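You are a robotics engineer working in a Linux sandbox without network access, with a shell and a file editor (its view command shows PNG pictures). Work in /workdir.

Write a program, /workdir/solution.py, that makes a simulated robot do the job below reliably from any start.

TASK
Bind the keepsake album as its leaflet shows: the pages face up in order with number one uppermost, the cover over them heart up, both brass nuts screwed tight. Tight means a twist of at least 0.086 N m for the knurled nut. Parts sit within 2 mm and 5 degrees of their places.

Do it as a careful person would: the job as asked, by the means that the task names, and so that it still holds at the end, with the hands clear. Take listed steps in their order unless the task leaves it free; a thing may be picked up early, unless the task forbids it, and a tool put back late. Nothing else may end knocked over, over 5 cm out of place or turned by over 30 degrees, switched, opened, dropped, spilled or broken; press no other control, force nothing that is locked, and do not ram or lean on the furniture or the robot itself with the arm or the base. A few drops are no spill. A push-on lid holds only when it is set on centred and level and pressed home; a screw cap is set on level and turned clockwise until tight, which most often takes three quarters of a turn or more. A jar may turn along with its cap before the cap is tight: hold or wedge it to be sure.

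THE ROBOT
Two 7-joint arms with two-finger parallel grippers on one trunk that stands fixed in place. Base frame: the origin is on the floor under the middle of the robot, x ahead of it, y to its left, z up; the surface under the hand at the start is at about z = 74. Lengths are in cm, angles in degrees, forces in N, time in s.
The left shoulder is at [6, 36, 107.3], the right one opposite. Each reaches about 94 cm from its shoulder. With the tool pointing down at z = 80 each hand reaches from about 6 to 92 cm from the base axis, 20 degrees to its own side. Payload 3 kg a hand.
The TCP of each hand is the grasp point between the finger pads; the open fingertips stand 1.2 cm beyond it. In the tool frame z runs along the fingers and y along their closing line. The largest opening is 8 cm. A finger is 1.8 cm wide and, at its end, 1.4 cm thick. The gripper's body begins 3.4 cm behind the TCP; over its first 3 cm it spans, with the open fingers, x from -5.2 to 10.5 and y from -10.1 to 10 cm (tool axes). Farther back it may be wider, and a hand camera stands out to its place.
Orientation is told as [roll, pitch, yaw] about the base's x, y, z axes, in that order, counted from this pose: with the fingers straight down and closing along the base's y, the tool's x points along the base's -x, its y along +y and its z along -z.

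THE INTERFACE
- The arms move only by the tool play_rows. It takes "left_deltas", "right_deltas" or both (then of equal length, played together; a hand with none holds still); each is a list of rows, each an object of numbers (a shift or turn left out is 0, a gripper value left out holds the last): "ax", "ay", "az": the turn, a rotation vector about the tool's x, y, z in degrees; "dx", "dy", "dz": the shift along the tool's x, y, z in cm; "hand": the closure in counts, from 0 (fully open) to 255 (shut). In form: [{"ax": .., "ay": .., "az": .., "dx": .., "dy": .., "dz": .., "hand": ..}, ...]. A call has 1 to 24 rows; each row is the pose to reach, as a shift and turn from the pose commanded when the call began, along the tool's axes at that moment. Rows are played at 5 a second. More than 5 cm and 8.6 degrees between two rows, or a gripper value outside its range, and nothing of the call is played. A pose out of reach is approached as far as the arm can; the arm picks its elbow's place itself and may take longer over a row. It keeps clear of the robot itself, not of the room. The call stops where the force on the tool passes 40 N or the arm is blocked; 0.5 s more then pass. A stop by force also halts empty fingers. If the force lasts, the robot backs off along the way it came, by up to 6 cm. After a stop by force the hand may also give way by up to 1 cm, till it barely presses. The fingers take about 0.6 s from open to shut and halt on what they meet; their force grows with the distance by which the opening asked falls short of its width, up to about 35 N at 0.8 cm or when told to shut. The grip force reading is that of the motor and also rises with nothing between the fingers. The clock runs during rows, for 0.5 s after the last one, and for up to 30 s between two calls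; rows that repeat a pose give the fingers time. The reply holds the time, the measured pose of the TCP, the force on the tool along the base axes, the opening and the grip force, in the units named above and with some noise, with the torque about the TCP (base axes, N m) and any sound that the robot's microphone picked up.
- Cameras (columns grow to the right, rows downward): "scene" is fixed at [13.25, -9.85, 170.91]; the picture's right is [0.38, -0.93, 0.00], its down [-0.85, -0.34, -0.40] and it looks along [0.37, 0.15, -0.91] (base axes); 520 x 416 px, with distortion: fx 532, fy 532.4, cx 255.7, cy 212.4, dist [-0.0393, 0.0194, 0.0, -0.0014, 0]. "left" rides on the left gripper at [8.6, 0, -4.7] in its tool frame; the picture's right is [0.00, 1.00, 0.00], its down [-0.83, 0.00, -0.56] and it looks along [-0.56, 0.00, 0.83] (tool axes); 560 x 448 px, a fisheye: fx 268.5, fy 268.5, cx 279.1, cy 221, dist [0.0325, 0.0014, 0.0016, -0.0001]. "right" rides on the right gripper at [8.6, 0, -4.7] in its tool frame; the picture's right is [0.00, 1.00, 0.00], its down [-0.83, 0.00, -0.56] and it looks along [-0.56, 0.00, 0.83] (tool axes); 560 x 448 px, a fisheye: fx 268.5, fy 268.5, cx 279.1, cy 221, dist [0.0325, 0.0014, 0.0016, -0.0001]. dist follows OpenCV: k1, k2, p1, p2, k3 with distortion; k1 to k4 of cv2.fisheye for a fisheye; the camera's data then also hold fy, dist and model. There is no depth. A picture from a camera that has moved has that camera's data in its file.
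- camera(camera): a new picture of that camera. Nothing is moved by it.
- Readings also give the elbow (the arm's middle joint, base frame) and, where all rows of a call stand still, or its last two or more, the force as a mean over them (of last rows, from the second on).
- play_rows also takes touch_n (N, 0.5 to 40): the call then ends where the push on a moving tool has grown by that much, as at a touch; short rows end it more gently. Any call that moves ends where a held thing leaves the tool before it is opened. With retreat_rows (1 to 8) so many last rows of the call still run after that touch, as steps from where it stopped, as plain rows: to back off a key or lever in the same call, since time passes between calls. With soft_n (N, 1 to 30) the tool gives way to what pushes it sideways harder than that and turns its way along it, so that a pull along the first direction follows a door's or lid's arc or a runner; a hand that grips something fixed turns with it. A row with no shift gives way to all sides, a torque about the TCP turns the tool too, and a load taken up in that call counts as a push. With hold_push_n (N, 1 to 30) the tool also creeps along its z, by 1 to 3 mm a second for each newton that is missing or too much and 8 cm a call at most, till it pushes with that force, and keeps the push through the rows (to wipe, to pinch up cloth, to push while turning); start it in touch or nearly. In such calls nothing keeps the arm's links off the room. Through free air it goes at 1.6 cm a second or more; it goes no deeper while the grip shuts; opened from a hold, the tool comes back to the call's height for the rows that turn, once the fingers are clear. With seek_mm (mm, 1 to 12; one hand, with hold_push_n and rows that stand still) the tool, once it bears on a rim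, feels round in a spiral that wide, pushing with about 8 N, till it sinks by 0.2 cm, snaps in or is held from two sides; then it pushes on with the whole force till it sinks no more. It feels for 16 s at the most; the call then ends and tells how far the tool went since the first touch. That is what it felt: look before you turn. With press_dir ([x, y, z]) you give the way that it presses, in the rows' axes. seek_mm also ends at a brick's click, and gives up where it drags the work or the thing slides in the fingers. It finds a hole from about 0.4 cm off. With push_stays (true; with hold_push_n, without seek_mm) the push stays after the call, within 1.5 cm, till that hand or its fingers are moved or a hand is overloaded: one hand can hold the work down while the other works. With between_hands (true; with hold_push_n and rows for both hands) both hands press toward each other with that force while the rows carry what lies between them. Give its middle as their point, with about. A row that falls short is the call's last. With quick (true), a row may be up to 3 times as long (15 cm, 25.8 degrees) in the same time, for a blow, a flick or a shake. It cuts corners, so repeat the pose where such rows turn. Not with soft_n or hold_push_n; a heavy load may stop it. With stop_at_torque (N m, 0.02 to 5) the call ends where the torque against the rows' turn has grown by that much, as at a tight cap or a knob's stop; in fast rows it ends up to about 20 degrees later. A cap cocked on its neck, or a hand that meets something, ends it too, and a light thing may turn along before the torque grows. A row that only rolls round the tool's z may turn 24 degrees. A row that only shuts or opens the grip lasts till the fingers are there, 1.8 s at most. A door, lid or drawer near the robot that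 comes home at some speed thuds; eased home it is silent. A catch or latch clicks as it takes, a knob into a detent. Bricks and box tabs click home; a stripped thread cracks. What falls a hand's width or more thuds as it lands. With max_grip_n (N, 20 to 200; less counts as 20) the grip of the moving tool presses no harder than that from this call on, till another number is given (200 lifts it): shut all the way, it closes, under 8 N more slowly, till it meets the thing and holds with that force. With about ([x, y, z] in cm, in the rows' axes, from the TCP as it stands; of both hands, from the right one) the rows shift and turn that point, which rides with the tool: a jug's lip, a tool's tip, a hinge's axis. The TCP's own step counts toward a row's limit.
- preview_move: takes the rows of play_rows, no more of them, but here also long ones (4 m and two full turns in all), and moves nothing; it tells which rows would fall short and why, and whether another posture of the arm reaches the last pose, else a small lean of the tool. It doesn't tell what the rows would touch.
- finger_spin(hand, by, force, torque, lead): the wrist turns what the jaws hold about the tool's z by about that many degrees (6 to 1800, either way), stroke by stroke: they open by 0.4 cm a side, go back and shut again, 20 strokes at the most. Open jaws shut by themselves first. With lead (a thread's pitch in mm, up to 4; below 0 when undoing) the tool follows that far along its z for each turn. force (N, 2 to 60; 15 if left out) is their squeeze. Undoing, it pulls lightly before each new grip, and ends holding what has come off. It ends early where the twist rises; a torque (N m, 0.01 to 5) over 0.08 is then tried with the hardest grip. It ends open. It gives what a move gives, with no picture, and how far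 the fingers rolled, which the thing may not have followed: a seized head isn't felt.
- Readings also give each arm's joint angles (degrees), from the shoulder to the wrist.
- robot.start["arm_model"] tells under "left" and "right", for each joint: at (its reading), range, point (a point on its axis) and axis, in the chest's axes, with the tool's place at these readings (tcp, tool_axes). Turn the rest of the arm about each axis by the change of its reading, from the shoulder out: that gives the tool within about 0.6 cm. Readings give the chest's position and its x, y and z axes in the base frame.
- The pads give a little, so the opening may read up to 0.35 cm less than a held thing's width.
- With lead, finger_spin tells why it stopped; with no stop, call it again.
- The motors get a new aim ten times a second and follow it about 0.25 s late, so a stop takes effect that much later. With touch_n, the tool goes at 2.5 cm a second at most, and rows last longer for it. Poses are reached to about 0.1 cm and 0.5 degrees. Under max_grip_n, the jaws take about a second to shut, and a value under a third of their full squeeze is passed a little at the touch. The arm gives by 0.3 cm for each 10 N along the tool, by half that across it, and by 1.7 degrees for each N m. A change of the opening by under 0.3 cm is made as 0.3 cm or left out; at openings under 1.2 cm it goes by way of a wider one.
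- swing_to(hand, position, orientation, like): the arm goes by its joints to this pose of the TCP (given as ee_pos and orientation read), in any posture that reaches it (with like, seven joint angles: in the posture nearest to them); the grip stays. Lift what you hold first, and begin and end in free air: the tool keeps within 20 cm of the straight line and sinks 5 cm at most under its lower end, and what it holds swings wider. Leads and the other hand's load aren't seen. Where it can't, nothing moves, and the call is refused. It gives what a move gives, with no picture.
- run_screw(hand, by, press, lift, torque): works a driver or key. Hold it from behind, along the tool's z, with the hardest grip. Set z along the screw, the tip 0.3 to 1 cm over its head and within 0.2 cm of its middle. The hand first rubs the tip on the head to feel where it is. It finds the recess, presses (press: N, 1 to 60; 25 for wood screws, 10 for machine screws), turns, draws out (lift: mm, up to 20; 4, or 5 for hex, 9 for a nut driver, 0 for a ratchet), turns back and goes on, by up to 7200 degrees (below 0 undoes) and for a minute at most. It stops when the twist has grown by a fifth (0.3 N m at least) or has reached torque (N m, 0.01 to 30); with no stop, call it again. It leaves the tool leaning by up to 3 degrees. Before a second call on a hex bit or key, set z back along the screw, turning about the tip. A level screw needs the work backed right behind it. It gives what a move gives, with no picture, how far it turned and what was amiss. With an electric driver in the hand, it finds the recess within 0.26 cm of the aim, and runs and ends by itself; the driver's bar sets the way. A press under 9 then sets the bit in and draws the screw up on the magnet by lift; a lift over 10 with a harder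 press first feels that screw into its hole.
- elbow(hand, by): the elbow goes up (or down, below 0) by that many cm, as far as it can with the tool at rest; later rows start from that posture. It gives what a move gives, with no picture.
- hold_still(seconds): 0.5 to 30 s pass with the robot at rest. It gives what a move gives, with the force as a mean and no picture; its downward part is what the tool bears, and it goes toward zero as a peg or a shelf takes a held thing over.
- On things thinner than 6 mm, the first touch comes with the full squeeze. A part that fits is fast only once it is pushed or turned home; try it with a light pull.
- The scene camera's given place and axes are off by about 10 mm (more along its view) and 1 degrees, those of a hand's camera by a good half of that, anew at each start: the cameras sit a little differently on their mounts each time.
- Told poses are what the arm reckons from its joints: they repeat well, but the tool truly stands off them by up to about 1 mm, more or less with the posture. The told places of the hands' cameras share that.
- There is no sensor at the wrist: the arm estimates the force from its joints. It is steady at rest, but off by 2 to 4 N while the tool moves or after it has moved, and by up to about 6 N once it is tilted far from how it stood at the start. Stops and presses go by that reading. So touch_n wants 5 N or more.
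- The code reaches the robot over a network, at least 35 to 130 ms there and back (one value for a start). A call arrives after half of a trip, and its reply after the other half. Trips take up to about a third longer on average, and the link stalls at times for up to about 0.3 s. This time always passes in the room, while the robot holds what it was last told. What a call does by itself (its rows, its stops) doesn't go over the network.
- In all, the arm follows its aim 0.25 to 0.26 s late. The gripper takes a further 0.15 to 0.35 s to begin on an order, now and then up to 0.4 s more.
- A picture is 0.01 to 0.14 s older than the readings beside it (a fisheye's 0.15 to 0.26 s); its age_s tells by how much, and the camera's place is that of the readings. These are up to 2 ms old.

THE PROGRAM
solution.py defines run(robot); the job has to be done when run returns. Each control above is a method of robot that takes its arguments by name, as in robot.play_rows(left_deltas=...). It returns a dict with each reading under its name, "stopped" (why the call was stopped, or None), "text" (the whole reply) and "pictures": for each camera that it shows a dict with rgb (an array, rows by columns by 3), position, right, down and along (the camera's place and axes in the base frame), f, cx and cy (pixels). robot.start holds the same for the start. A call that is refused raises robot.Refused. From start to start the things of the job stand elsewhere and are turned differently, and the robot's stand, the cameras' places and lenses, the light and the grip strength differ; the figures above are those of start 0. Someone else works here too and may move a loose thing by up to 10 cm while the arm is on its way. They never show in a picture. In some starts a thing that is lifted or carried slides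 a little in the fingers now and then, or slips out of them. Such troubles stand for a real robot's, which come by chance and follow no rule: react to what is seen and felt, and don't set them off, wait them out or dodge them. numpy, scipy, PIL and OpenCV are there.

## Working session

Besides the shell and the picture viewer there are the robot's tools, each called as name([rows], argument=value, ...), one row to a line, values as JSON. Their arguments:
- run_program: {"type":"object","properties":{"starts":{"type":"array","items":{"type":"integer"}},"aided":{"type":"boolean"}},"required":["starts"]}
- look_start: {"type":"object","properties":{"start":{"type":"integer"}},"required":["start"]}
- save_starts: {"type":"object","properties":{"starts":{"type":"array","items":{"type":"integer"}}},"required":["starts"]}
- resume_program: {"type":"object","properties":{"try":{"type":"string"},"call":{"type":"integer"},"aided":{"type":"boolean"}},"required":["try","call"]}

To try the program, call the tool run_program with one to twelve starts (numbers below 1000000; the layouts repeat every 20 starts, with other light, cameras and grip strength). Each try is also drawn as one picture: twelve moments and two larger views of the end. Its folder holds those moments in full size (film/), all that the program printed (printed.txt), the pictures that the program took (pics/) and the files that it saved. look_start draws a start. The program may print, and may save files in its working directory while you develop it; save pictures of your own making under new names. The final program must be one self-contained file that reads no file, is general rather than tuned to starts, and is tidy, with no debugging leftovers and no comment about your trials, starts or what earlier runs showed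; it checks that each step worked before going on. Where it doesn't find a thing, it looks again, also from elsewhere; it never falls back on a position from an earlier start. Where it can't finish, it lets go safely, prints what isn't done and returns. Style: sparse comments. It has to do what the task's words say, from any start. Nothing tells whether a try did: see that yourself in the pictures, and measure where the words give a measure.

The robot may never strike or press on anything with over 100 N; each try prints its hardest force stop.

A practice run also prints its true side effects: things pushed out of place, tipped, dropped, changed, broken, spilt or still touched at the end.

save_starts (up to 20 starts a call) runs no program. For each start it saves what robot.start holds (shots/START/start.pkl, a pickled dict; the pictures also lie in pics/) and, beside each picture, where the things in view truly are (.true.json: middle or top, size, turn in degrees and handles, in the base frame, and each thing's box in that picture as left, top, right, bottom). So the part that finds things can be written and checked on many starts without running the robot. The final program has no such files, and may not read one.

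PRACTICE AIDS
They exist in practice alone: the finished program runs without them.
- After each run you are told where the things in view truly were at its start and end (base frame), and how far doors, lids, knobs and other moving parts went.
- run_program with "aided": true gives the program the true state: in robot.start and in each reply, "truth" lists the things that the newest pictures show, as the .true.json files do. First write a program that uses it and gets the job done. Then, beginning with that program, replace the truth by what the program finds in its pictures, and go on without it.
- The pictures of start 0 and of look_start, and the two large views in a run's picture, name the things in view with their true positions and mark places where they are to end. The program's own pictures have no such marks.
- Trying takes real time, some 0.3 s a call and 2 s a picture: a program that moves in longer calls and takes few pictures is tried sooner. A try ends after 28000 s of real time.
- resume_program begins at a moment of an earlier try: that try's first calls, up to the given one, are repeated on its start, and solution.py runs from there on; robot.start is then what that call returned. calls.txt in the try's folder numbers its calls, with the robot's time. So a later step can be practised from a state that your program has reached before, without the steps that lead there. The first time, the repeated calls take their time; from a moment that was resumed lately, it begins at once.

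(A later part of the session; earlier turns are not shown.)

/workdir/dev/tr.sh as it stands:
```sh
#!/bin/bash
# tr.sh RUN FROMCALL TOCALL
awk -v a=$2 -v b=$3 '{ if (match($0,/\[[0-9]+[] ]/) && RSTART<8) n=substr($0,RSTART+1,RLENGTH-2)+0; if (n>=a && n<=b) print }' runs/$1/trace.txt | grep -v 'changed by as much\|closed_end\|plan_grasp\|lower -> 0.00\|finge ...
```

```bash
cd /workdir && n=$(grep '> fasten \[1' runs/014_start213/trace.txt | sed -E 's/\[([0-9]+).*/\1/'); grep -B3 -A25 'CHAOS album' runs/014_start213/trace.txt | grep -v 'changed by\|fit held' | sed 's/  */ /g' | cut -c1-170; echo; dev/tr.sh 014_start213 $n 396 | grep -v 'fit ' | head -60; grep -n 'posts\[' runs/014_start213/trace.txt | sed -E 's/.*(\[[0-9]+\]) .*(posts.*)/\1 \2/' | uniq -f1 | head -20
```

```text
 [250] lower -> 0.41 
 [251] put_back -> None 
 CHAOS album moved [ 0.4 -2.1 0. 0. 0. 7.8]
[252] bind -> None cover[48.5, -0.2, 77.3] y-97.0 t0 posts[48.6, -0.2, 76.7] y-98.0 t0
[252 t338] > fasten [1]
 [256] next_spot -> [ 61.56 -10.64 75.62] 
 [256 t344] > pick_nut [left [ 61.56 -10.64 75.62]]
 [264] measure_nut -> <[ 61.63 -10.67 75.51] r[-0. -0. -0.]> 
 [264] closed_end -> [-0. 0. 1.] 
 [264] plan_grasp -> [<[ 61.63 -10.67 76.34] rf[ 0. 0. 179.7]> 3.20] 
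 [267] measure_nut -> <[ 61.64 -10.67 75.53] r[-0. -0. -0.]> 
 [267] closed_end -> [-0. 0. 1.] 
 [267] plan_grasp -> [<[ 61.64 -10.67 76.34] rf[ 0. 0. 179.7]> 3.20] 
 [270] lower -> 0.00 
 [271] pick_nut -> <[-0.02 -0. 0.72] rf[ 0.3 -0. -180. ]> d nut[41.1, -17.5, 75.5] y84.0 t0 d nut[61.7, -10.6, 75.6] y18.0 t0
 [271 t364] > start_nut [left <[-0.02 -0. 0.72] rf[ 0.3 -0. -180. ]> 1]
 fit measure_posts Fit(<[49.92 -0.69 75.41] r[-0. 0. 89.7]> 0.03)
 fit measure_posts Fit(<[50.34 -0.17 75.43] r[-0. 0. 89.7]> 0.02)
 fit measure_posts Fit(<[50.1 -0.94 75.4 ] r[-0. 0. 89.7]> 0.04)
 fit measure_posts Fit(<[49.61 -0.63 75.45] r[-0. 0. 89.7]> 0.25)
 fit measure_posts Fit(<[50.6 -0.62 75.51] r[-0. 0. 89.7]> 0.07)
 [278] measure_posts -> False 
 [278] start_nut -> False d nut[41.1, -17.5, 75.5] y84.0 t0 d nut[51.1, 5.2, 79.3] y18.0 t0
 [278 t372] > stage_nut [left <[-0.02 -0. 0.72] rf[ 0.3 -0. -180. ]>]
 [282] lower -> 0.00 
 [283] put_back -> None 
 [284] stage_nut -> None d nut[41.1, -17.5, 75.5] y84.0 t0 d nut[36.7, -0.6, 75.5] y18.0 t0
 [284 t382] > find_album [left]

[252] bind -> None cover[48.5, -0.2, 77.3] y-97.0 t0 posts[48.6, -0.2, 76.7] y-98.0 t0
[252 t338] > fasten [1]
 [256] next_spot -> [ 61.56 -10.64 75.62] 
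 [256 t344] > pick_nut [left [ 61.56 -10.64 75.62]]
 [264] measure_nut -> <[ 61.63 -10.67 75.51] r[-0. -0. -0.]> 
 [267] measure_nut -> <[ 61.64 -10.67 75.53] r[-0. -0. -0.]> 
 [271] pick_nut -> <[-0.02 -0. 0.72] rf[ 0.3 -0. -180. ]> N[41.1, -17.5, 75.5] y84.0 t0 N[61.7, -10.6, 75.6] y18.0 t0
 [271 t364] > start_nut [left <[-0.02 -0. 0.72] rf[ 0.3 -0. -180. ]> 1]
 [278] measure_posts -> False 
 [278] start_nut -> False N[41.1, -17.5, 75.5] y84.0 t0 N[51.1, 5.2, 79.3] y18.0 t0
 [278 t372] > stage_nut [left <[-0.02 -0. 0.72] rf[ 0.3 -0. -180. ]>]
 [283] put_back -> None 
 [284] stage_nut -> None N[41.1, -17.5, 75.5] y84.0 t0 N[36.7, -0.6, 75.5] y18.0 t0
 [284 t382] > find_album [left]
 [291 t389] > reseat [left <[50.19 -0.58 75.33] r[ 0. 0. 89.8]>]
 [291 t389] > clasp [left]
 [298] clasp -> True N[41.1, -17.5, 75.5] y84.0 t0 N[36.7, -0.6, 75.5] y18.0 t0
 CHAOS drop at [50.21 -3.62 76.69] w 5.59
 [306] lower -> 0.40 
 [307] put_back -> None 
 [308] reseat -> None N[41.1, -17.5, 75.5] y84.0 t0 N[36.7, -0.6, 75.5] y18.0 t0
 [308] find_album -> None N[41.1, -17.5, 75.5] y84.0 t0 N[36.7, -0.6, 75.5] y18.0 t0
 [308] next_spot -> [36.68 -0.61 75.63] 
 [308 t417] > pick_nut [left [36.68 -0.61 75.63]]
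 [316] measure_nut -> <[36.64 -0.66 75.52] r[-0. -0. -0.]> 
 [319] measure_nut -> <[36.64 -0.65 75.53] r[-0. -0. -0.]> 
 [323] pick_nut -> <[0.01 0. 0.81] rf[ 0. -0. -180.]> N[41.1, -17.5, 75.5] y84.0 t0 N[36.7, -0.7, 75.6] y18.0 t1
 [323 t437] > start_nut [left <[0.01 0. 0.81] rf[ 0. -0. -180.]> 1]
 CHAOS drop at [38.92 0.11 80.19] w 0.0
 [328] start_nut -> False N[41.1, -17.5, 75.5] y84.0 t0 N[39.0, 0.1, 75.5] y18.0 t0
The fingers have lost a nut; looking for it.
 [328] next_spot -> [ 40.94 -17.48 75.62] 
 [328 t444] > pick_nut [left [ 40.94 -17.48 75.62]]
 [337] measure_nut -> <[ 41.06 -17.55 75.47] r[0. 0. 0.]> 
 [340] measure_nut -> <[ 41.06 -17.55 75.49] r[0. 0. 0.]> 
 [344] pick_nut -> <[ 0. -0. 0.8] rf[ 0. 0. 180.]> N[41.1, -17.5, 75.6] y84.0 t0 N[39.0, 0.1, 75.5] y18.0 t0
 [344 t463] > start_nut [left <[ 0. -0. 0.8] rf[ 0. 0. 180.]> 1]
 [351] measure_posts -> True 
 [353] lower -> 0.55 
 [353] start_nut -> True N[48.3, 5.3, 78.6] y82.0 t2 N[39.0, 0.1, 75.5] y18.0 t0
 [353 t475] > screw [left 1]
 [353 t475] > spin [left 1080 0.12]
 [354] spin -> False N[48.3, 5.5, 78.3] y77.0 t2 N[39.0, 0.1, 75.5] y18.0 t0
 [354 t537] > spin [left 1080 0.12]
 [355] STOP finger_spin the twist at the wrist rose to the torque asked for
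 [355] spin -> True N[48.3, 5.6, 78.2] y177.0 t2 N[39.0, 0.1, 75.5] y18.0 t0
 [355 t586] > spin [left 40 0.16]
 [356] spin -> False N[48.3, 5.6, 78.2] y175.0 t2 N[39.0, 0.1, 75.5] y18.0 t0
 [366] nut_gap -> 0.42 N[48.3, 5.6, 78.2] y175.0 t2 N[39.0, 0.1, 75.5] y18.0 t0
 [366 t608] > straddle [left 1 0.42]
 [369] straddle -> None N[48.3, 5.6, 78.2] y175.0 t2 N[39.0, 0.1, 75.5] y18.0 t0
 [369 t613] > spin [left 1080 0.12]
 [370] STOP finger_spin the twist at the wrist rose to the torque asked for
 [370] spin -> True N[48.3, 5.3, 78.1] y174.0 t2 N[39.0, 0.1, 75.5] y18.0 t0
 [370 t640] > spin [left 40 0.16]
 [371] spin -> False N[48.3, 5.3, 78.1] y174.0 t2 N[39.0, 0.1, 75.5] y18.0 t0
 [381] nut_gap -> 0.42 N[48.3, 5.3, 78.1] y174.0 t2 N[39.0, 0.1, 75.5] y18.0 t0
 [381 t657] > straddle [left 1 0.42]
 [384] straddle -> None N[48.3, 5.3, 78.1] y174.0 t2 N[39.0, 0.1, 75.5] y18.0 t0
 [384 t661] > spin [left 1080 0.12]
[223] posts[50.2, -0.6, 76.3] y-90.0 t0
[252] posts[48.6, -0.2, 76.7] y-98.0 t0
```

```bash
cd /workdir && for r in 212 218 202; do echo == $r; grep -B6 -A3 '> look_for' runs/014_start$r/trace.txt | grep -v 'changed by\|fit held' | sed 's/  */ /g' | cut -c1-150; done; echo; dev/tr.sh 014_start214 195 250 150 | grep -v 'fit held' | head -40
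```

```text
== 212
 [48] lower -> 0.00 
 [49] pick_sheet -> <[-0.02 -0. 0.65] rf[0. 0. 0.]> four[57.7, -25.6, 76.1] y-90.0 t1
 CHAOS drop at [ 57.65 -25.53 80.03] w 0.0
 [55] thread_sheet -> False four[57.7, -25.6, 76.1] y-90.0 t0
The fingers have lost page four; looking for it.
 [59] locate_sheet -> None four[57.7, -25.6, 76.1] y-90.0 t0
 [59 t72] > look_for [page four]
 [64] look_for -> None four[57.7, -25.6, 76.1] y-90.0 t0
 [72] locate_sheet -> V four[57.7, -25.6, 76.1] y-90.0 t0
 [72] is_seated -> False four[57.7, -25.6, 76.1] y-90.0 t0
--
 [219] lower -> 0.00 
 [220] pick_sheet -> <[ 0.07 -0. 0.53] rf[0. 0. 0.]> cover[37.7, 24.4, 76.1] y-90.0 t1 posts[50.2, -0.6, 76.3] y-90.0 t0
 [221] STOP play_rows stopped in row 4 (left hand): the held thing left the tool; the commanded pose is now the measured one
 [223] thread_sheet -> False cover[37.6, 24.4, 76.1] y-90.0 t0 posts[50.2, -0.6, 76.3] y-90.0 t0
The fingers have lost the cover; looking for it.
 [227] locate_sheet -> None cover[37.6, 24.4, 76.1] y-90.0 t0 posts[50.2, -0.6, 76.3] y-90.0 t0
 [227 t293] > look_for [the cover]
 [235] look_for -> None cover[37.6, 24.4, 76.1] y-90.0 t0 posts[50.2, -0.6, 76.3] y-90.0 t0
 [242] locate_sheet -> V cover[37.6, 24.4, 76.1] y-90.0 t0 posts[50.2, -0.6, 76.3] y-90.0 t0
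 [242] is_seated -> False cover[37.6, 24.4, 76.1] y-90.0 t0 posts[50.2, -0.6, 76.3] y-90.0 t0
 [244] lower -> 0.00 
 [245] pick_sheet -> <[ 0.03 -0. 0.54] rf[0. 0. 0.]> cover[37.7, 24.4, 76.2] y-90.0 t1 posts[50.2, -0.6, 76.3] y-90.0 t0
 CHAOS drop at [37.61 24.37 80.09] w 0.0
 [251] thread_sheet -> False cover[37.6, 24.4, 76.1] y-90.0 t0 posts[50.2, -0.6, 76.3] y-90.0 t0
The fingers have lost the cover; looking for it.
 [255] locate_sheet -> None cover[37.6, 24.4, 76.1] y-90.0 t0 posts[50.2, -0.6, 76.3] y-90.0 t0
 [255 t330] > look_for [the cover]
 [273] look_for -> None cover[37.6, 24.4, 76.1] y-90.0 t0 posts[50.2, -0.6, 76.3] y-90.0 t0
 [280] locate_sheet -> V cover[37.6, 24.4, 76.1] y-90.0 t0 posts[50.2, -0.6, 76.3] y-90.0 t0
 [280] is_seated -> False cover[37.6, 24.4, 76.1] y-90.0 t0 posts[50.2, -0.6, 76.3] y-90.0 t0
== 218
 [195] lower -> 0.00 
 [196] pick_sheet -> <[ 0.01 -0. 0.53] rf[0. 0. 0.]> cover[47.7, 29.4, 76.2] y-90.0 t2 posts[60.3, 4.5, 76.3] y-90.0 t0
 CHAOS drop at [47.72 29.4 77.93] w 0.0
 [202] thread_sheet -> False cover[47.7, 29.4, 76.1] y-90.0 t0 posts[60.3, 4.5, 76.3] y-90.0 t0
The fingers have lost the cover; looking for it.
 [206] locate_sheet -> None cover[47.7, 29.4, 76.1] y-90.0 t0 posts[60.3, 4.5, 76.3] y-90.0 t0
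 [206 t278] > look_for [the cover]
 [210] look_for -> None cover[47.7, 29.4, 76.1] y-90.0 t0 posts[60.3, 4.5, 76.3] y-90.0 t0
 [217] locate_sheet -> V cover[47.7, 29.4, 76.1] y-90.0 t0 posts[60.3, 4.5, 76.3] y-90.0 t0
 [217] is_seated -> False cover[47.7, 29.4, 76.1] y-90.0 t0 posts[60.3, 4.5, 76.3] y-90.0 t0
== 202
 [48] lower -> 0.00 
 [49] pick_sheet -> <[0.03 0. 0.64] rf[0. 0. 0.]> four[57.7, -20.6, 76.1] y-90.0 t0
 CHAOS drop at [ 57.72 -20.67 79. ] w 0.0
 [55] thread_sheet -> False four[57.7, -20.6, 76.1] y-90.0 t0
The fingers have lost page four; looking for it.
 [59] locate_sheet -> None four[57.7, -20.6, 76.1] y-90.0 t0
 [59 t74] > look_for [page four]
 [64] look_for -> None four[57.7, -20.6, 76.1] y-90.0 t0
 [72] locate_sheet -> V four[57.7, -20.6, 76.1] y-90.0 t0
 [72] is_seated -> False four[57.7, -20.6, 76.1] y-90.0 t0

 [195] thread_sheet -> True e two[50.2, -10.6, 76.2] y-90.0 t0
 fit bind Fit(<[ 50.2 -10.63 76.48] r[ 0.7 0.2 90.2]> 0.96)
 [198] is_seated -> True e two[50.2, -10.6, 76.2] y-90.0 t0
 [198 t252] > clasp [left]
 [203] clasp -> True N[37.4, -16.9, 75.5] y130.0 t0 N[48.1, -25.8, 75.5] y137.0 t0
 [208] lower -> 0.37 
 [209] put_back -> None 
 CHAOS album moved [ 0.2 -3. 0. 0. 0. 0.5]
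[210] bind -> None e two[47.3, -10.4, 76.6] y-90.0 t0
[210 t270] > bind [page one]
 [218] locate_sheet -> V e one[47.7, -35.6, 76.1] y-90.0 t0
 [218] is_seated -> False e one[47.7, -35.6, 76.1] y-90.0 t0
 [221] pick_sheet -> <[0.01 0. 0.65] rf[0. 0. 0.]> e one[47.7, -35.6, 76.1] y-90.0 t0
 CHAOS drop at [ 47.7 -35.58 80.11] w 0.06
 [227] thread_sheet -> False e one[47.7, -35.6, 76.1] y-90.0 t0
The fingers have lost page one; looking for it.
 [231] locate_sheet -> None e one[47.7, -35.6, 76.1] y-90.0 t0
 [231 t300] > look_for [page one]
 [236] look_for -> None e one[47.7, -35.6, 76.1] y-90.0 t0
 [244] locate_sheet -> V e one[47.7, -35.6, 76.1] y-90.0 t0
 [244] is_seated -> False e one[47.7, -35.6, 76.1] y-90.0 t0
 [247] pick_sheet -> <[0.04 0. 0.63] rf[0. 0. 0.]> e one[47.7, -35.6, 76.1] y-90.0 t0
 CHAOS drop at [ 50.24 -13.28 79.47] w 0.0
```

```bash
cd /workdir && ls -la . src dev && wc -l src/*.py && ls runs | tail -30
```

```text
.:
total 104
drwxr-xr-x  9 agent agent  4096 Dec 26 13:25 .
drwxr-xr-x 22 root  root   4096 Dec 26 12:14 ..
drwxr-xr-x  2 agent agent  4096 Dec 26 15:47 __pycache__
drwxr-xr-x  4 agent agent  4096 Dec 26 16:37 dev
drwxr-xr-x  2 agent agent  4096 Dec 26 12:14 pics
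drwxr-xr-x 60 agent agent  4096 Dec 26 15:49 runs
drwxr-xr-x 29 agent agent  4096 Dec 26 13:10 shots
-rw-r--r--  1 agent agent 68000 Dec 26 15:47 solution.py
drwxr-xr-x  2 agent agent  4096 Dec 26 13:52 src
drwxr-xr-x  3 agent agent  4096 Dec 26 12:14 start0

dev:
total 11240
drwxr-xr-x 4 agent agent    4096 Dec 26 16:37 .
drwxr-xr-x 9 agent agent    4096 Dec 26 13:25 ..
-rw-r--r-- 1 agent agent    1496 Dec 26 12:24 cam0.py
-rw-r--r-- 1 agent agent    1403 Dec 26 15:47 chaos.py
-rw-r--r-- 1 agent agent    2184 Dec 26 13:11 e1.py
-rw-r--r-- 1 agent agent    1860 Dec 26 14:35 e2.py
-rw-r--r-- 1 agent agent     740 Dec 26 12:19 lay.py
-rw-r--r-- 1 agent agent 1038721 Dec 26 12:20 leaf.png
-rw-r--r-- 1 agent agent    2478 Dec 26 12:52 lib0.py
-rw-r--r-- 1 agent agent 1257865 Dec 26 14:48 m.png
-rw-r--r-- 1 agent agent 2093414 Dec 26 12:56 m2.png
-rwxr-xr-x 1 agent agent     121 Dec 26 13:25 mk.sh
-rw-r--r-- 1 agent agent     817 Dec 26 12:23 mont.py
-rw-r--r-- 1 agent agent  544791 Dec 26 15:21 o.png
-rw-r--r-- 1 agent agent    1288 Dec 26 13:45 off.py
-rw-r--r-- 1 agent agent     707 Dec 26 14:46 reach.py
-rw-r--r-- 1 agent agent    1234 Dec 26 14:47 reach2.py
-rw-r--r-- 1 agent agent     494 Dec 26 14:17 resume_head.py
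-rw-r--r-- 1 agent agent 3845502 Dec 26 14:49 scenes0.png
-rw-r--r-- 1 agent agent 2545338 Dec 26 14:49 scenes1.png
-rw-r--r-- 1 agent agent   61599 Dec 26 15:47 solution_013.py
drwxr-xr-x 2 agent agent    4096 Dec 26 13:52 src_v1
drwxr-xr-x 2 agent agent    4096 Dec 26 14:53 src_v2
-rw-r--r-- 1 agent agent     635 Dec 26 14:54 t_bright.py
-rw-r--r-- 1 agent agent    2531 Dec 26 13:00 t_cal.py
-rw-r--r-- 1 agent agent    1504 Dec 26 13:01 t_frame.py
-rw-r--r-- 1 agent agent    2443 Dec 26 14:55 t_gain.py
-rw-r--r-- 1 agent agent    1603 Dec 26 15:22 t_posts.py
-rw-r--r-- 1 agent agent     878 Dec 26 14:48 t_survey.py
-rwxr-xr-x 1 agent agent     322 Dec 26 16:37 tr.sh
-rw-r--r-- 1 agent agent    2874 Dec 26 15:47 trace.py
-rw-r--r-- 1 agent agent    1947 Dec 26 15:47 wrap.py

src:
total 76
drwxr-xr-x 2 agent agent  4096 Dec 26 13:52 .
drwxr-xr-x 9 agent agent  4096 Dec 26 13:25 ..
-rw-r--r-- 1 agent agent  2411 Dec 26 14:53 a_head.py
-rw-r--r-- 1 agent agent 21437 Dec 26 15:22 b_vision.py
-rw-r--r-- 1 agent agent  7244 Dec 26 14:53 c_arm.py
-rw-r--r-- 1 agent agent 30684 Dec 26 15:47 d_job.py
   97 src/a_head.py
  481 src/b_vision.py
  170 src/c_arm.py
  650 src/d_job.py
 1398 total
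012_start17
012_start19
012_start3
012_start4
012_start5
012_start6
012_start8
012_start9
013_start100
013_start101
013_start102
013_start103
013_start104
013_start105
013_start106
013_start107
013_start108
013_start109
013_start110
013_start111
014_start200
014_start201
014_start202
014_start212
014_start213
014_start214
014_start215
014_start216
014_start218
014_start219
```

```bash
cd /workdir && cat src/a_head.py src/b_vision.py
```

```text
"""Binds the keepsake album: four pages and the cover onto the posts, then both nuts.

Lengths are in cm and angles in degrees.
"""
from collections import namedtuple
from functools import cached_property
from itertools import product

import cv2
import numpy as np
from scipy.ndimage import gaussian_filter1d
from scipy.optimize import least_squares
from scipy.spatial.transform import Rotation

HANDS = ("left", "right")
UP = np.array([0.0, 0.0, 1.0])
FLIP = np.diag([1.0, -1.0, -1.0])

TABLE_GUESS = 74.0
MAT_THICK, RISER = 0.9, 1.0
HALF_LENGTH, HALF_WIDTH = 7.0, 2.8
HOLE_X, HOLE_Y, HOLE_R = 5.8, 1.9, 0.35
BACK_THICK, PAGE_THICK, COVER_THICK = 0.5, 0.32, 0.4
POST_R, POST_HEIGHT = 0.3, 2.3
NUT_R, NUT_HEIGHT, PITCH = 0.9, 1.3, 0.1
TIP = 1.2
SWING_HEIGHT, CARRY_HEIGHT = 9.0, 5.2
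GENTLE_GRIP, FULL_GRIP = 20, 200
SEAT_TORQUE, FINAL_TORQUE = 0.12, 0.16


class Trouble(Exception):
    pass


def unit(v):
    return v / (np.linalg.norm(v, axis=-1, keepdims=True) + 1e-12)


def turn(vector):
    return Rotation.from_rotvec(vector, degrees=True).as_matrix()


def rotvec(matrix):
    return Rotation.from_matrix(matrix).as_rotvec(degrees=True)


def angle_between(a, b):
    return np.degrees(np.arccos(np.clip(unit(a) @ unit(b), -1, 1)))


def heading(v):
    return np.degrees(np.arctan2(v[1], v[0]))


def wrap(angle):
    return (angle + 180) % 360 - 180


def tool_axes(yaw, pitch=0.0, roll=0.0):
    return Rotation.from_euler("xyz", [roll, pitch, yaw], degrees=True).as_matrix() @ np.diag([-1.0, 1.0, -1.0])


class Pose(namedtuple("Pose", "R p")):
    def __call__(self, points):
        return np.asarray(points, float) @ self.R.T + self.p

    def __matmul__(self, other):
        return Pose(self.R @ other.R, self(other.p))

    def inverse(self):
        return Pose(self.R.T, -self.R.T @ self.p)

    def shifted(self, by):
        return Pose(self.R, self.p + by)

    def nudged(self, step):
        return Pose(self.R @ turn(step[3:]), self(step[:3]))

    def at_height(self, z):
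        return Pose(self.R, np.array([self.p[0], self.p[1], z]))

    @property
    def tilt(self):
        return angle_between(self.R[:, 2], UP)


def level_pose(x, y, z, yaw=0.0):
    return Pose(turn(UP * yaw), np.array([x, y, z], float))


def tool_pose(point, yaw, pitch=0.0):
    return Pose(tool_axes(yaw, pitch), np.array(point, float))


def yaw_of(tool):
    return wrap(heading(tool.R[:, 1]) - 90)


# ---------------------------------------------------------------- pictures

def told_pose(picture):
    axes = np.array([picture[k] for k in ("right", "down", "along")], float).T
    return Pose(Rotation.from_matrix(axes).as_matrix(), np.array(picture["position"], float))


class Mount:
    """A hand camera's told seat on the tool, and what is learned: its true offset and its colour cast."""

    def __init__(self, seat):
        self.seat = seat
        self.offset = np.zeros(6)
        self.cast = np.zeros(2, np.float32)


class View:
    def __init__(self, picture, mount, opening):
        self.mount, self.opening = mount, opening
        self.rgb = np.asarray(picture["rgb"], np.float32)
        self.told = told_pose(picture)
        self.tool = self.told @ mount.seat.inverse()
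        self.focal = np.array([picture["f"], picture.get("fy", picture["f"])])
        self.centre = np.array([picture["cx"], picture["cy"]])
        self.dist = picture["dist"]
        logs = np.log(cv2.GaussianBlur(self.rgb, (0, 0), 0.7) + 8)
        self.tint = logs[..., [0, 2]] - logs[..., [1]]
        self.light = logs.mean(-1)

    @property
    def camera(self):
        return self.told.nudged(self.mount.offset)

    @property
    def colour(self):
        return self.tint - self.mount.cast

    @cached_property
    def brass(self):
        """Brass by its colour, with the glints on it."""
        bright = self.rgb[..., :2] > np.maximum(0.8 * self.rgb[..., :2].max((0, 1)), 170)
        around = cv2.resize(cv2.medianBlur(np.uint8(self.light[::4, ::4] * 40), 31), self.light.shape[::-1]) / 40
        brass = is_brass(self.colour)
        count, parts = cv2.connectedComponents(np.uint8(bright.all(-1) & (self.light > around + 0.25)))
        beside = cv2.dilate(brass, np.ones((5, 5))) > 0.5
        glint = np.bincount(parts[beside], minlength=count) > 0.08 * np.bincount(parts.ravel())
        glint[0] = False
        return np.maximum(brass, glint[parts])

    @cached_property
    def stands_out(self):
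        around = np.float32(cv2.medianBlur(np.uint8(self.rgb), 61))
        return ramp(np.linalg.norm(np.log((self.rgb + 8) / (around + 8)), axis=-1), 0.2, 0.45)

    def project(self, points):
        c = self.camera.inverse()(points)
        r = np.hypot(c[..., 0], c[..., 1]) + 1e-9
        t = np.arctan2(r, c[..., 2])
        t = t * np.polyval([*self.dist[3::-1], 1], t * t)
        return self.centre + self.focal * c[..., :2] * (t / r)[..., None]

    def ray(self, uv):
        flat = (uv - self.centre) / self.focal
        r = t = np.linalg.norm(flat)
        for _ in range(5):
            t = r / np.polyval([*self.dist[3::-1], 1], t * t)
        return self.camera.R @ np.append(unit(flat) * np.sin(t), np.cos(t))

    def sees(self, points):
        """Which points lie in the picture and not behind the gripper."""
        uv = self.project(points)
        size = np.array(self.rgb.shape[1::-1])
        inside = ((uv > 3) & (uv < size - 4)).all(-1) & (np.linalg.norm(uv - size / 2, axis=-1) < 0.505 * size[0])
        back = self.tool.inverse()
        eye, q = back(self.camera.p), back(points)
        along = eye[0] / np.maximum(eye[0] - q[..., 0], 1e-3)
        y, z = np.moveaxis(eye[1:] + (q[..., 1:] - eye[1:]) * along[..., None], -1, 0)
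        side = np.abs(y) - self.opening / 2
        finger = (z < 2.1) & (side > -0.15) & (side < 2.2 + np.clip(1.2 - z, 0, 2)) & (along < 1.15)
        return inside & ~finger & (z > -2.2)

    def sample(self, image, uv):
        uv = uv.astype(np.float32)
        return cv2.remap(image, uv[..., 0], uv[..., 1], cv2.INTER_LINEAR, borderMode=cv2.BORDER_REPLICATE)


def ramp(value, zero, one):
    return np.clip((value - zero) / (one - zero), 0, 1)


# Colours are log(R/G) and log(B/G), counted from those of the mat.

def is_brass(c):
    return ramp(c[..., 1], -0.55, -0.9) * ramp(c[..., 0], -0.05, 0.1) * ramp(c[..., 0], 0.95, 0.75)


def off_mat(c):
    return np.hypot(c[..., 0] / 0.18, c[..., 1] / 0.2) > 1.35


def is_green(c):
    return ramp(c[..., 0], -0.15, -0.35) * ramp(c[..., 1], -0.15, -0.4)


def is_pink(c):
    return ramp(c[..., 0], 0.12, 0.3) * ramp(c[..., 1], -0.15, 0.0) * ramp(c[..., 0], 0.95, 0.75)


def is_yellow(c):
    return ramp(c[..., 0] * 0.8 + c[..., 1], -0.25, -0.45) * ramp(c[..., 0], -0.2, -0.05) * ramp(c[..., 0], 0.5, 0.35)


def is_blue(c):
    return ramp(c[..., 1], 0.15, 0.33) * ramp(c[..., 0], 0.0, -0.12)


def is_teal(c):
    return ramp(c[..., 0], -0.1, -0.25) * ramp(np.abs(c[..., 1] - 0.03), 0.27, 0.14)


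class Chart:
    """A level grid over the table, onto which pictures are laid."""

    def __init__(self, centre, half, z, scale):
        self.scale = scale
        self.corner = np.array(centre[:2], float) - half
        nx, ny = (np.broadcast_to(half, 2) * 2 * scale).astype(int)
        x, y = np.meshgrid(np.arange(nx) / scale, np.arange(ny) / scale)
        self.points = np.stack([x + self.corner[0], y + self.corner[1], np.full(x.shape, z)], -1)

    def lay(self, view):
        """The view's colours on the grid, and where they count."""
        steep = unit(view.camera.p - self.points)[..., 2] > 0.45
        return view.sample(view.colour, view.project(self.points)), view.sees(self.points) & steep

    def cells(self, points):
        return (np.asarray(points)[..., :2] - self.corner) * self.scale

    def read(self, image, points):
        x, y = np.moveaxis(np.round(self.cells(points)).astype(int), -1, 0)
        return image[np.clip(y, 0, image.shape[0] - 1), np.clip(x, 0, image.shape[1] - 1)]


def learn_cast(view, chart):
    """The mat is the commonest smooth, bright, bluish-grey colour on the table."""
    uv = view.project(chart.points)
    tint, light = view.sample(view.tint, uv), view.sample(view.light, uv)
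    good = chart.lay(view)[1] & (light > 4.2) & (light < 5.45)
    tint = tint[good]
    warmth = tint[:, 0] - tint[:, 1]
    tint = tint[warmth < np.percentile(warmth, 90) - 0.35] if np.ptp(np.percentile(warmth, [30, 90])) > 0.4 else tint
    cast = np.median(tint, 0)
    for _ in range(4):
        cast = np.median(tint[np.linalg.norm(tint - cast, axis=1) < 0.1], 0)
    view.mount.cast = cast.astype(np.float32)


# ---------------------------------------------------------------- shapes

def ring(radius, z, count=48):
    a = np.linspace(0, 2 * np.pi, count, endpoint=False)
    return np.stack([radius * np.cos(a), radius * np.sin(a), np.full(count, z)], -1)


def rectangle(x0, x1, half, corner):
    """Points on a rectangle's sides, short of the corners, and their outward directions."""
    long, short = np.arange(x0 + corner, x1 - corner, 0.3), np.linspace(corner - half, half - corner, 22)
    points, out = [], []
    for s, end in ((1, x1), (-1, x0)):
        points += [[x, s * half, 0] for x in long] + [[end, y, 0] for y in short]
        out += [[0, s, 0]] * len(long) + [[s, 0, 0]] * len(short)
    return np.array(points, float), np.array(out, float)


def silhouette(cloud, eye, count):
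    """Evenly spaced points on the outline of a convex cloud, and their outward directions."""
    along = unit(cloud.mean(0) - eye)
    a = unit(np.cross(along, [0.6, 0.8, 0.01]))
    plane = np.array([a, np.cross(along, a)])
    flat = (cloud - eye) @ plane.T / ((cloud - eye) @ along)[:, None]
    order = cv2.convexHull(np.float32(flat * 100), returnPoints=False).ravel()
    order = np.append(order, order[0])
    run = np.append(0, np.cumsum(np.linalg.norm(np.diff(flat[order], axis=0), axis=1)))
    at = np.linspace(0, run[-1], count, endpoint=False)
    points = np.stack([np.interp(at, run, cloud[order, k]) for k in range(3)], -1)
    tangent = np.roll(points, -1, 0) - np.roll(points, 1, 0)
    out = unit(np.cross(tangent, points - eye))
    return points, out * np.sign((out * (points - cloud.mean(0))).sum(-1))[:, None], unit(tangent)


class Sheet:
    """A page or cover. Origin in the middle of its face, x toward the holes."""
    trust = 0.0

    def __init__(self, name, matches, thick, kind="page"):
        self.name, self.matches, self.thick, self.kind = name, matches, thick, kind

    def shows(self, view):
        return self.matches(view.colour)

    def outline(self, eye):
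        points, out = rectangle(-HALF_LENGTH, HALF_LENGTH, HALF_WIDTH, 0.55)
        if self.kind == "back":
            return points, out, np.cross(out, UP)
        # Where the side shows, its lower edge is the outline; a sliver of side blurs the edge.
        sight = eye - points
        side = (sight * out).sum(-1) * self.thick / (sight ** 2).sum(-1)
        points[side > 0, 2] = -self.thick
        if self.kind == "page":
            clear = (side < 0.001) | (side > 0.013)
            frame, away = rectangle(-4.8, 3.8, 2.4, 0.3)
            points, out = np.vstack([points[clear], frame + 0.02 * UP]), np.vstack([out[clear], -away])
        for s in (1, -1):
            inward = -ring(1, 0, 24)
            rim = [HOLE_X, s * HOLE_Y, 0] - HOLE_R * inward
            near = (unit((eye - rim) * [1, 1, 0]) * inward).sum(-1) < -0.3
            points, out = np.vstack([points, rim[near]]), np.vstack([out, inward[near]])
        return points, out, np.cross(out, UP)

    def pattern(self, x, y):
        """Masks over the face: its own colour, other colours, and the heart's place."""
        def box(x0, x1, half):
            return (x > x0) & (x < x1) & (np.abs(y) < half)
        face, round_it = box(-6.8, 6.8, 2.65), box(-8.2, 8.2, 4.0) & ~box(-7.2, 7.2, 3.0)
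        heart = np.hypot(x - 1.7, y) < 1.0
        if self.kind == "page":
            frame, disc = box(-5.0, 3.8, 2.4), np.hypot(x + 5.95, y) < 0.8
            return face & ~frame & ~disc, [round_it, disc | (frame & ~box(-4.7, 3.5, 2.1))], heart
        return face & (np.hypot(x - 1.7, y) > 1.8), [round_it], heart


class Posts:
    """The upper ends of the posts on the given sides, in the frame of the back cover."""
    trust = 0.25

    def __init__(self, sides):
        self.tips = np.array([[HOLE_X, s * HOLE_Y, POST_HEIGHT] for s in sides])

    def shows(self, view):
        """By colour alone the yellow page would pass for brass."""
        return view.brass * view.stands_out

    def outline(self, eye):
        end = np.vstack([ring(POST_R, -0.6), ring(POST_R, -0.16), ring(0.18, 0)])
        points, out, tangent = (np.vstack(p) for p in zip(*[silhouette(end + tip, eye, 48) for tip in self.tips]))
        keep = points[:, 2] > POST_HEIGHT - 0.58
        return points[keep], out[keep], tangent[keep]


class Nut:
    """Origin in the middle, z along the thread. The side mirrors what it stands on, so its foot can be left out."""
    trust = 0.05
    cloud = np.vstack([ring(NUT_R - inset, s * (NUT_HEIGHT / 2 - drop))
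                       for s in (1, -1) for inset, drop in ((0.02, 0.1), (0.1, 0))])

    def __init__(self, lowest):
        self.lowest = lowest

    def shows(self, view):
        return view.brass

    def outline(self, eye):
        points, out, tangent = silhouette(self.cloud, eye, 64)
        keep = points[:, 2] > self.lowest
        return points[keep], out[keep], tangent[keep]


SHEETS = [Sheet("page four", is_green, PAGE_THICK), Sheet("page three", is_pink, PAGE_THICK),
          Sheet("page two", is_yellow, PAGE_THICK), Sheet("page one", is_blue, PAGE_THICK),
          Sheet("the cover", is_teal, COVER_THICK, "cover")]
BACK = Sheet("the back cover", is_teal, BACK_THICK, "back")
POSTS, NUT, NUT_TOP = Posts((1, -1)), Nut(-NUT_HEIGHT), Nut(-0.3)


def search_sheet(sheet, view, chart, yaws):
    """The best level pose of a sheet on the chart, and its score (1 is a full match)."""
    colour, seen = chart.lay(view)
    own = np.float32((sheet.matches(colour) - 0.5) * seen)
    red = np.float32(ramp(colour[..., 0], 0.6, 0.9) * ramp(colour[..., 1], -0.4, -0.2) * seen)
    reach = int(9.2 * chart.scale)
    gx, gy = np.meshgrid(*[np.arange(-reach, reach + 1) / chart.scale] * 2)

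    def mean(image, weights):
        return cv2.filter2D(image, -1, np.float32(weights), borderType=cv2.BORDER_CONSTANT)

    best = (-9, None)
    for yaw in yaws:
        c, s = np.cos(np.radians(yaw)), np.sin(np.radians(yaw))
        face, others, heart = sheet.pattern(c * gx + s * gy, c * gy - s * gx)
        score = mean(own, face / face.sum() - sum(m / m.sum() for m in others) / len(others))
        if sheet.kind == "cover":
            score += 0.5 * (mean(red, heart / heart.sum()) - 1)
        elif sheet.kind == "back":
            score -= 3 * mean(red, (face | heart) / heart.sum())
        at = np.unravel_index(score.argmax(), score.shape)
        if score[at] > best[0]:
            best = (score[at], level_pose(*chart.points[at], yaw))
    return best


# ---------------------------------------------------------------- fitting outlines

Fit = namedtuple("Fit", "pose share")


def edge_profiles(shape, pose, view, reach):
    """How much of an edge there is along each outline point's normal, in half pixels."""
    points, out, tangent = shape.outline(pose.inverse()(view.camera.p))
    keep = view.sees(pose(points))
    if keep.sum() < 8:
        return None
    points, out, tangent = points[keep], out[keep], tangent[keep]
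    uv = view.project(pose(points))
    along = unit(view.project(pose(points + 0.01 * tangent)) - uv)
    normal = along[:, ::-1] * [1, -1]
    normal *= np.sign((normal * (view.project(pose(points + 0.01 * out)) - uv)).sum(-1))[:, None]
    steps = np.arange(-2 * reach - 6, 2 * reach + 7) / 2
    line = uv[:, None] + steps[None, :, None] * normal[:, None]
    rgb, own = (np.mean([view.sample(image, line + k * along[:, None]) for k in (-1, 0, 1)], 0)
                for image in (view.rgb, shape.shows(view)))
    slope = np.linalg.norm(gaussian_filter1d(rgb, 1.4, axis=1, order=1), axis=-1)
    n = len(steps)
    step = sum(own[:, 6 - k:n - 6 - k] - own[:, 6 + k:n - 6 + k] for k in range(3, 7)) / 4
    contrast = slope[:, 6:-6] / (rgb[:, 6:-6].mean(-1) + 25)
    return points, uv, normal, slope, contrast * (np.clip(step, 0, 1) + shape.trust)


def find_edges(shape, pose, view, reach):
    found = edge_profiles(shape, pose, view, reach)
    if found is None:
        return None
    points, uv, normal, slope, score = found
    rows = np.arange(len(points))
    k = score.argmax(1)
    weight = ramp(score[rows, k], 0.003, 0.02)
    k = k + 6
    k = k - 2 + np.stack([slope[rows, k + d] for d in range(-2, 3)], -1).argmax(1)
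    a, b, c = (slope[rows, k + d] for d in (-1, 0, 1))
    part = np.clip(0.5 * (c - a) / np.maximum(2 * b - a - c, 1e-6), -1, 1)
    return points, uv + normal * ((k + part - 6) / 2 - reach)[:, None], normal, weight


def fit(shape, start, views, spread, reaches=(8, 5, 3, 2), mount=None):
    """Moves the shape (and the camera's seat, if given) till its outline lies on the views' edges.

    spread is the doubt about start, along and about the shape's own axes.
    """
    doubt = np.array([*spread, *([1.0] * 3 + [1.5] * 3 if mount else [])], float)
    x = np.append(np.zeros(6), mount.offset if mount else [])
    share = 0.0

    def misses(x, edges):
        if mount:
            mount.offset = x[6:]
        pose = start.nudged(x[:6])
        return np.concatenate([((v.project(pose(p)) - uv) * n).sum(-1) for v, (p, uv, n, _) in edges])

    for reach in reaches:
        edges = [(v, find_edges(shape, start.nudged(x[:6]), v, reach)) for v in views]
        edges = [e for e in edges if e[1] is not None]
        if not edges:
            return Fit(start, 0.0)
        weight = np.concatenate([e[3] for _, e in edges])
        for scale in (max(reach / 2, 0.8), max(reach / 4, 0.5), max(reach / 6, 0.5)):
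            miss = misses(x, edges)
            slopes = np.stack([(misses(x + 1e-4 * d, edges) - miss) / 1e-4 for d in np.eye(len(x))], -1)
            w = weight / (1 + (miss / scale) ** 2)
            x = x - np.linalg.solve(slopes.T @ (slopes * w[:, None]) + np.diag(doubt ** -2), slopes.T @ (w * miss) + x / doubt ** 2)
        share = float(np.mean((weight > 0.3) & (np.abs(misses(x, edges)) < 1.0)))
    return Fit(start.nudged(x[:6]), share)


def find_sheet(sheet, view, near, reach, yaws):
    """Searches one view around a pose, then fits the outline."""
    score, pose = search_sheet(sheet, view, Chart(near.p, reach + 7, near.p[2], 4), heading(near.R[:, 0]) + yaws)
    return fit(sheet, pose, [view], (1, 1, 1, 3, 3, 5), (10, 8, 5, 3, 2)) if score > 0.3 else Fit(pose, 0.0)


def calibrate(sheet, near, views):
    """Learns the camera's seat from views of one sheet at rest. Gives the sheet's fit."""
    mount = views[0].mount
    mount.offset = np.zeros(6)
    found = [(v, find_sheet(sheet, v, near, 4, np.arange(-9, 10, 3))) for v in views]
    found = [(v, v.told.inverse() @ f.pose) for v, f in found if f.share > 0.5]
    if len(found) < len(views) - 1:
        return Fit(near, 0.0)
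    corners = [[x, y, 0] for x in (-6, 6) for y in (-2, 2)]

    def misses(x):
        return np.ravel([(v.told.nudged(x[6:]) @ seen)(corners) - near.nudged(x[:6])(corners) for v, seen in found])

    x = least_squares(misses, np.zeros(12), loss="soft_l1", f_scale=0.1).x
    mount.offset = x[6:]
    pose = fit(sheet, near.nudged(x[:6]), views, (1, 1, 1, 3, 3, 5), (5, 3, 2, 2), mount).pose
    return Fit(pose, sorted(fit(sheet, pose, [v], [1e-3] * 6, (2,)).share for v in views)[0])


# ---------------------------------------------------------------- nuts in pictures

def brass_blobs(view, z):
    """The convex outlines of brass patches of about a nut's size, and their places at height z."""
    mask = cv2.morphologyEx(np.uint8(view.brass > 0.4), cv2.MORPH_CLOSE, np.ones((3, 3)))
    blobs = []
    for contour in cv2.findContours(mask, cv2.RETR_EXTERNAL, cv2.CHAIN_APPROX_NONE)[0]:
        hull = cv2.convexHull(contour)
        m = cv2.moments(hull)
        if m["m00"] < 12:
            continue
        ray = view.ray(np.array([m["m10"], m["m01"]]) / m["m00"])
        if ray[2] > -0.4:
            continue
        distance = (z - view.camera.p[2]) / ray[2]
        scale = distance / view.focal[0]
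        sides = (np.array(cv2.minAreaRect(hull)[1]) + 1) * scale
        place = view.camera.p + distance * ray
        if sides.min() > 0.6 and 1.2 < sides.max() < 3.3 and view.sees(place):
            blobs.append((place, hull))
    return blobs


def overlap(pose, view, hull):
    outline = cv2.convexHull(np.float32(view.project(pose(Nut.cloud))))
    hull = np.float32(hull)
    common = cv2.intersectConvexConvex(outline, hull)[0]
    return common / (cv2.contourArea(outline) + cv2.contourArea(hull) - common)


def knurling(lying, view):
    """How plainly grooves run along the upper side of a nut that is taken to lie."""
    x, z = np.meshgrid(np.radians(np.arange(-35, 36, 2.0)), np.arange(-0.45, 0.46, 0.03))
    x = x + np.arctan2(*lying.inverse()(view.camera.p)[1::-1])
    light = view.sample(view.light, view.project(lying(np.stack([NUT_R * np.cos(x), NUT_R * np.sin(x), z], -1))))
    along, across = np.gradient(light - cv2.GaussianBlur(light, (0, 0), 3))
    return np.median(np.abs(across)) - np.median(np.abs(along))


def measure_nut(views, near):
    """Fits a standing or a lying nut to views from several places. Its z points up or to either end."""
    hulls, across, places = [], [], []
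    for view in views:
        blobs = [b for b in brass_blobs(view, near[2]) if np.linalg.norm(b[0] - near) < 2.2]
        if not blobs:
            return None
        place, hull = min(blobs, key=lambda b: np.linalg.norm(b[0] - near))
        ray = unit(place - view.camera.p)
        hulls.append(hull)
        across.append(np.eye(3) - np.outer(ray, ray))
        places.append(across[-1] @ place)
    middle = np.linalg.solve(sum(across) + 0.01 * np.eye(3), sum(places) + 0.01 * near)

    def match(pose):
        return np.mean([overlap(pose, view, hull) for view, hull in zip(views, hulls)])

    lying = max((Pose(turn(UP * a) @ turn([0, 90, 0]), middle) for a in range(0, 180, 10)), key=match)
    lying = fit(NUT, lying, views, (0.3, 0.3, 0.3, 8, 3, 0.01), (7, 4, 3, 2))
    standing = fit(NUT_TOP, Pose(np.eye(3), middle), views, (0.3, 0.3, 0.3, 0.3, 0.3, 0.01), (7, 4, 3, 2))
    grooves = np.median([knurling(lying.pose, view) for view in views])
    evidence = match(lying.pose) - match(standing.pose) + 0.3 * (lying.share - standing.share) + 20 * (grooves - 0.007)
    best = lying if evidence > 0 else standing
    return best.pose if match(best.pose) > 0.55 and best.share > 0.4 else None


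def hole_contrast(pose, view):
    """How much darker than its rim the middle of the end that faces the camera is."""
    end = np.sign(pose.inverse()(view.camera.p)[2]) * NUT_HEIGHT / 2
    rings = pose(np.array([ring(r, end, 24) for r in (0.05, 0.13, 0.21, 0.44, 0.52, 0.6)]))
    light = view.sample(view.light, view.project(rings))
    inside, outside = light[:3].mean(0), light[3:].mean(0)
    expected = outside.mean() + (outside - np.roll(outside, 12)) / 8
    return np.sort(expected - inside)[-10:].mean()


def closed_end(pose, views):
    """The direction of the nut's closed end, from the views that face one of its ends best."""
    axis = pose.R[:, 2]
    facing = np.array([axis @ unit(view.camera.p - pose.p) for view in views])
    useful = np.flatnonzero(np.abs(facing) > 0.6 * np.abs(facing).max())
    votes = [facing[k] * np.clip(0.22 - hole_contrast(pose, views[k]), -0.3, 0.3) for k in useful]
    return axis if sum(votes) > 0 else -axis
```

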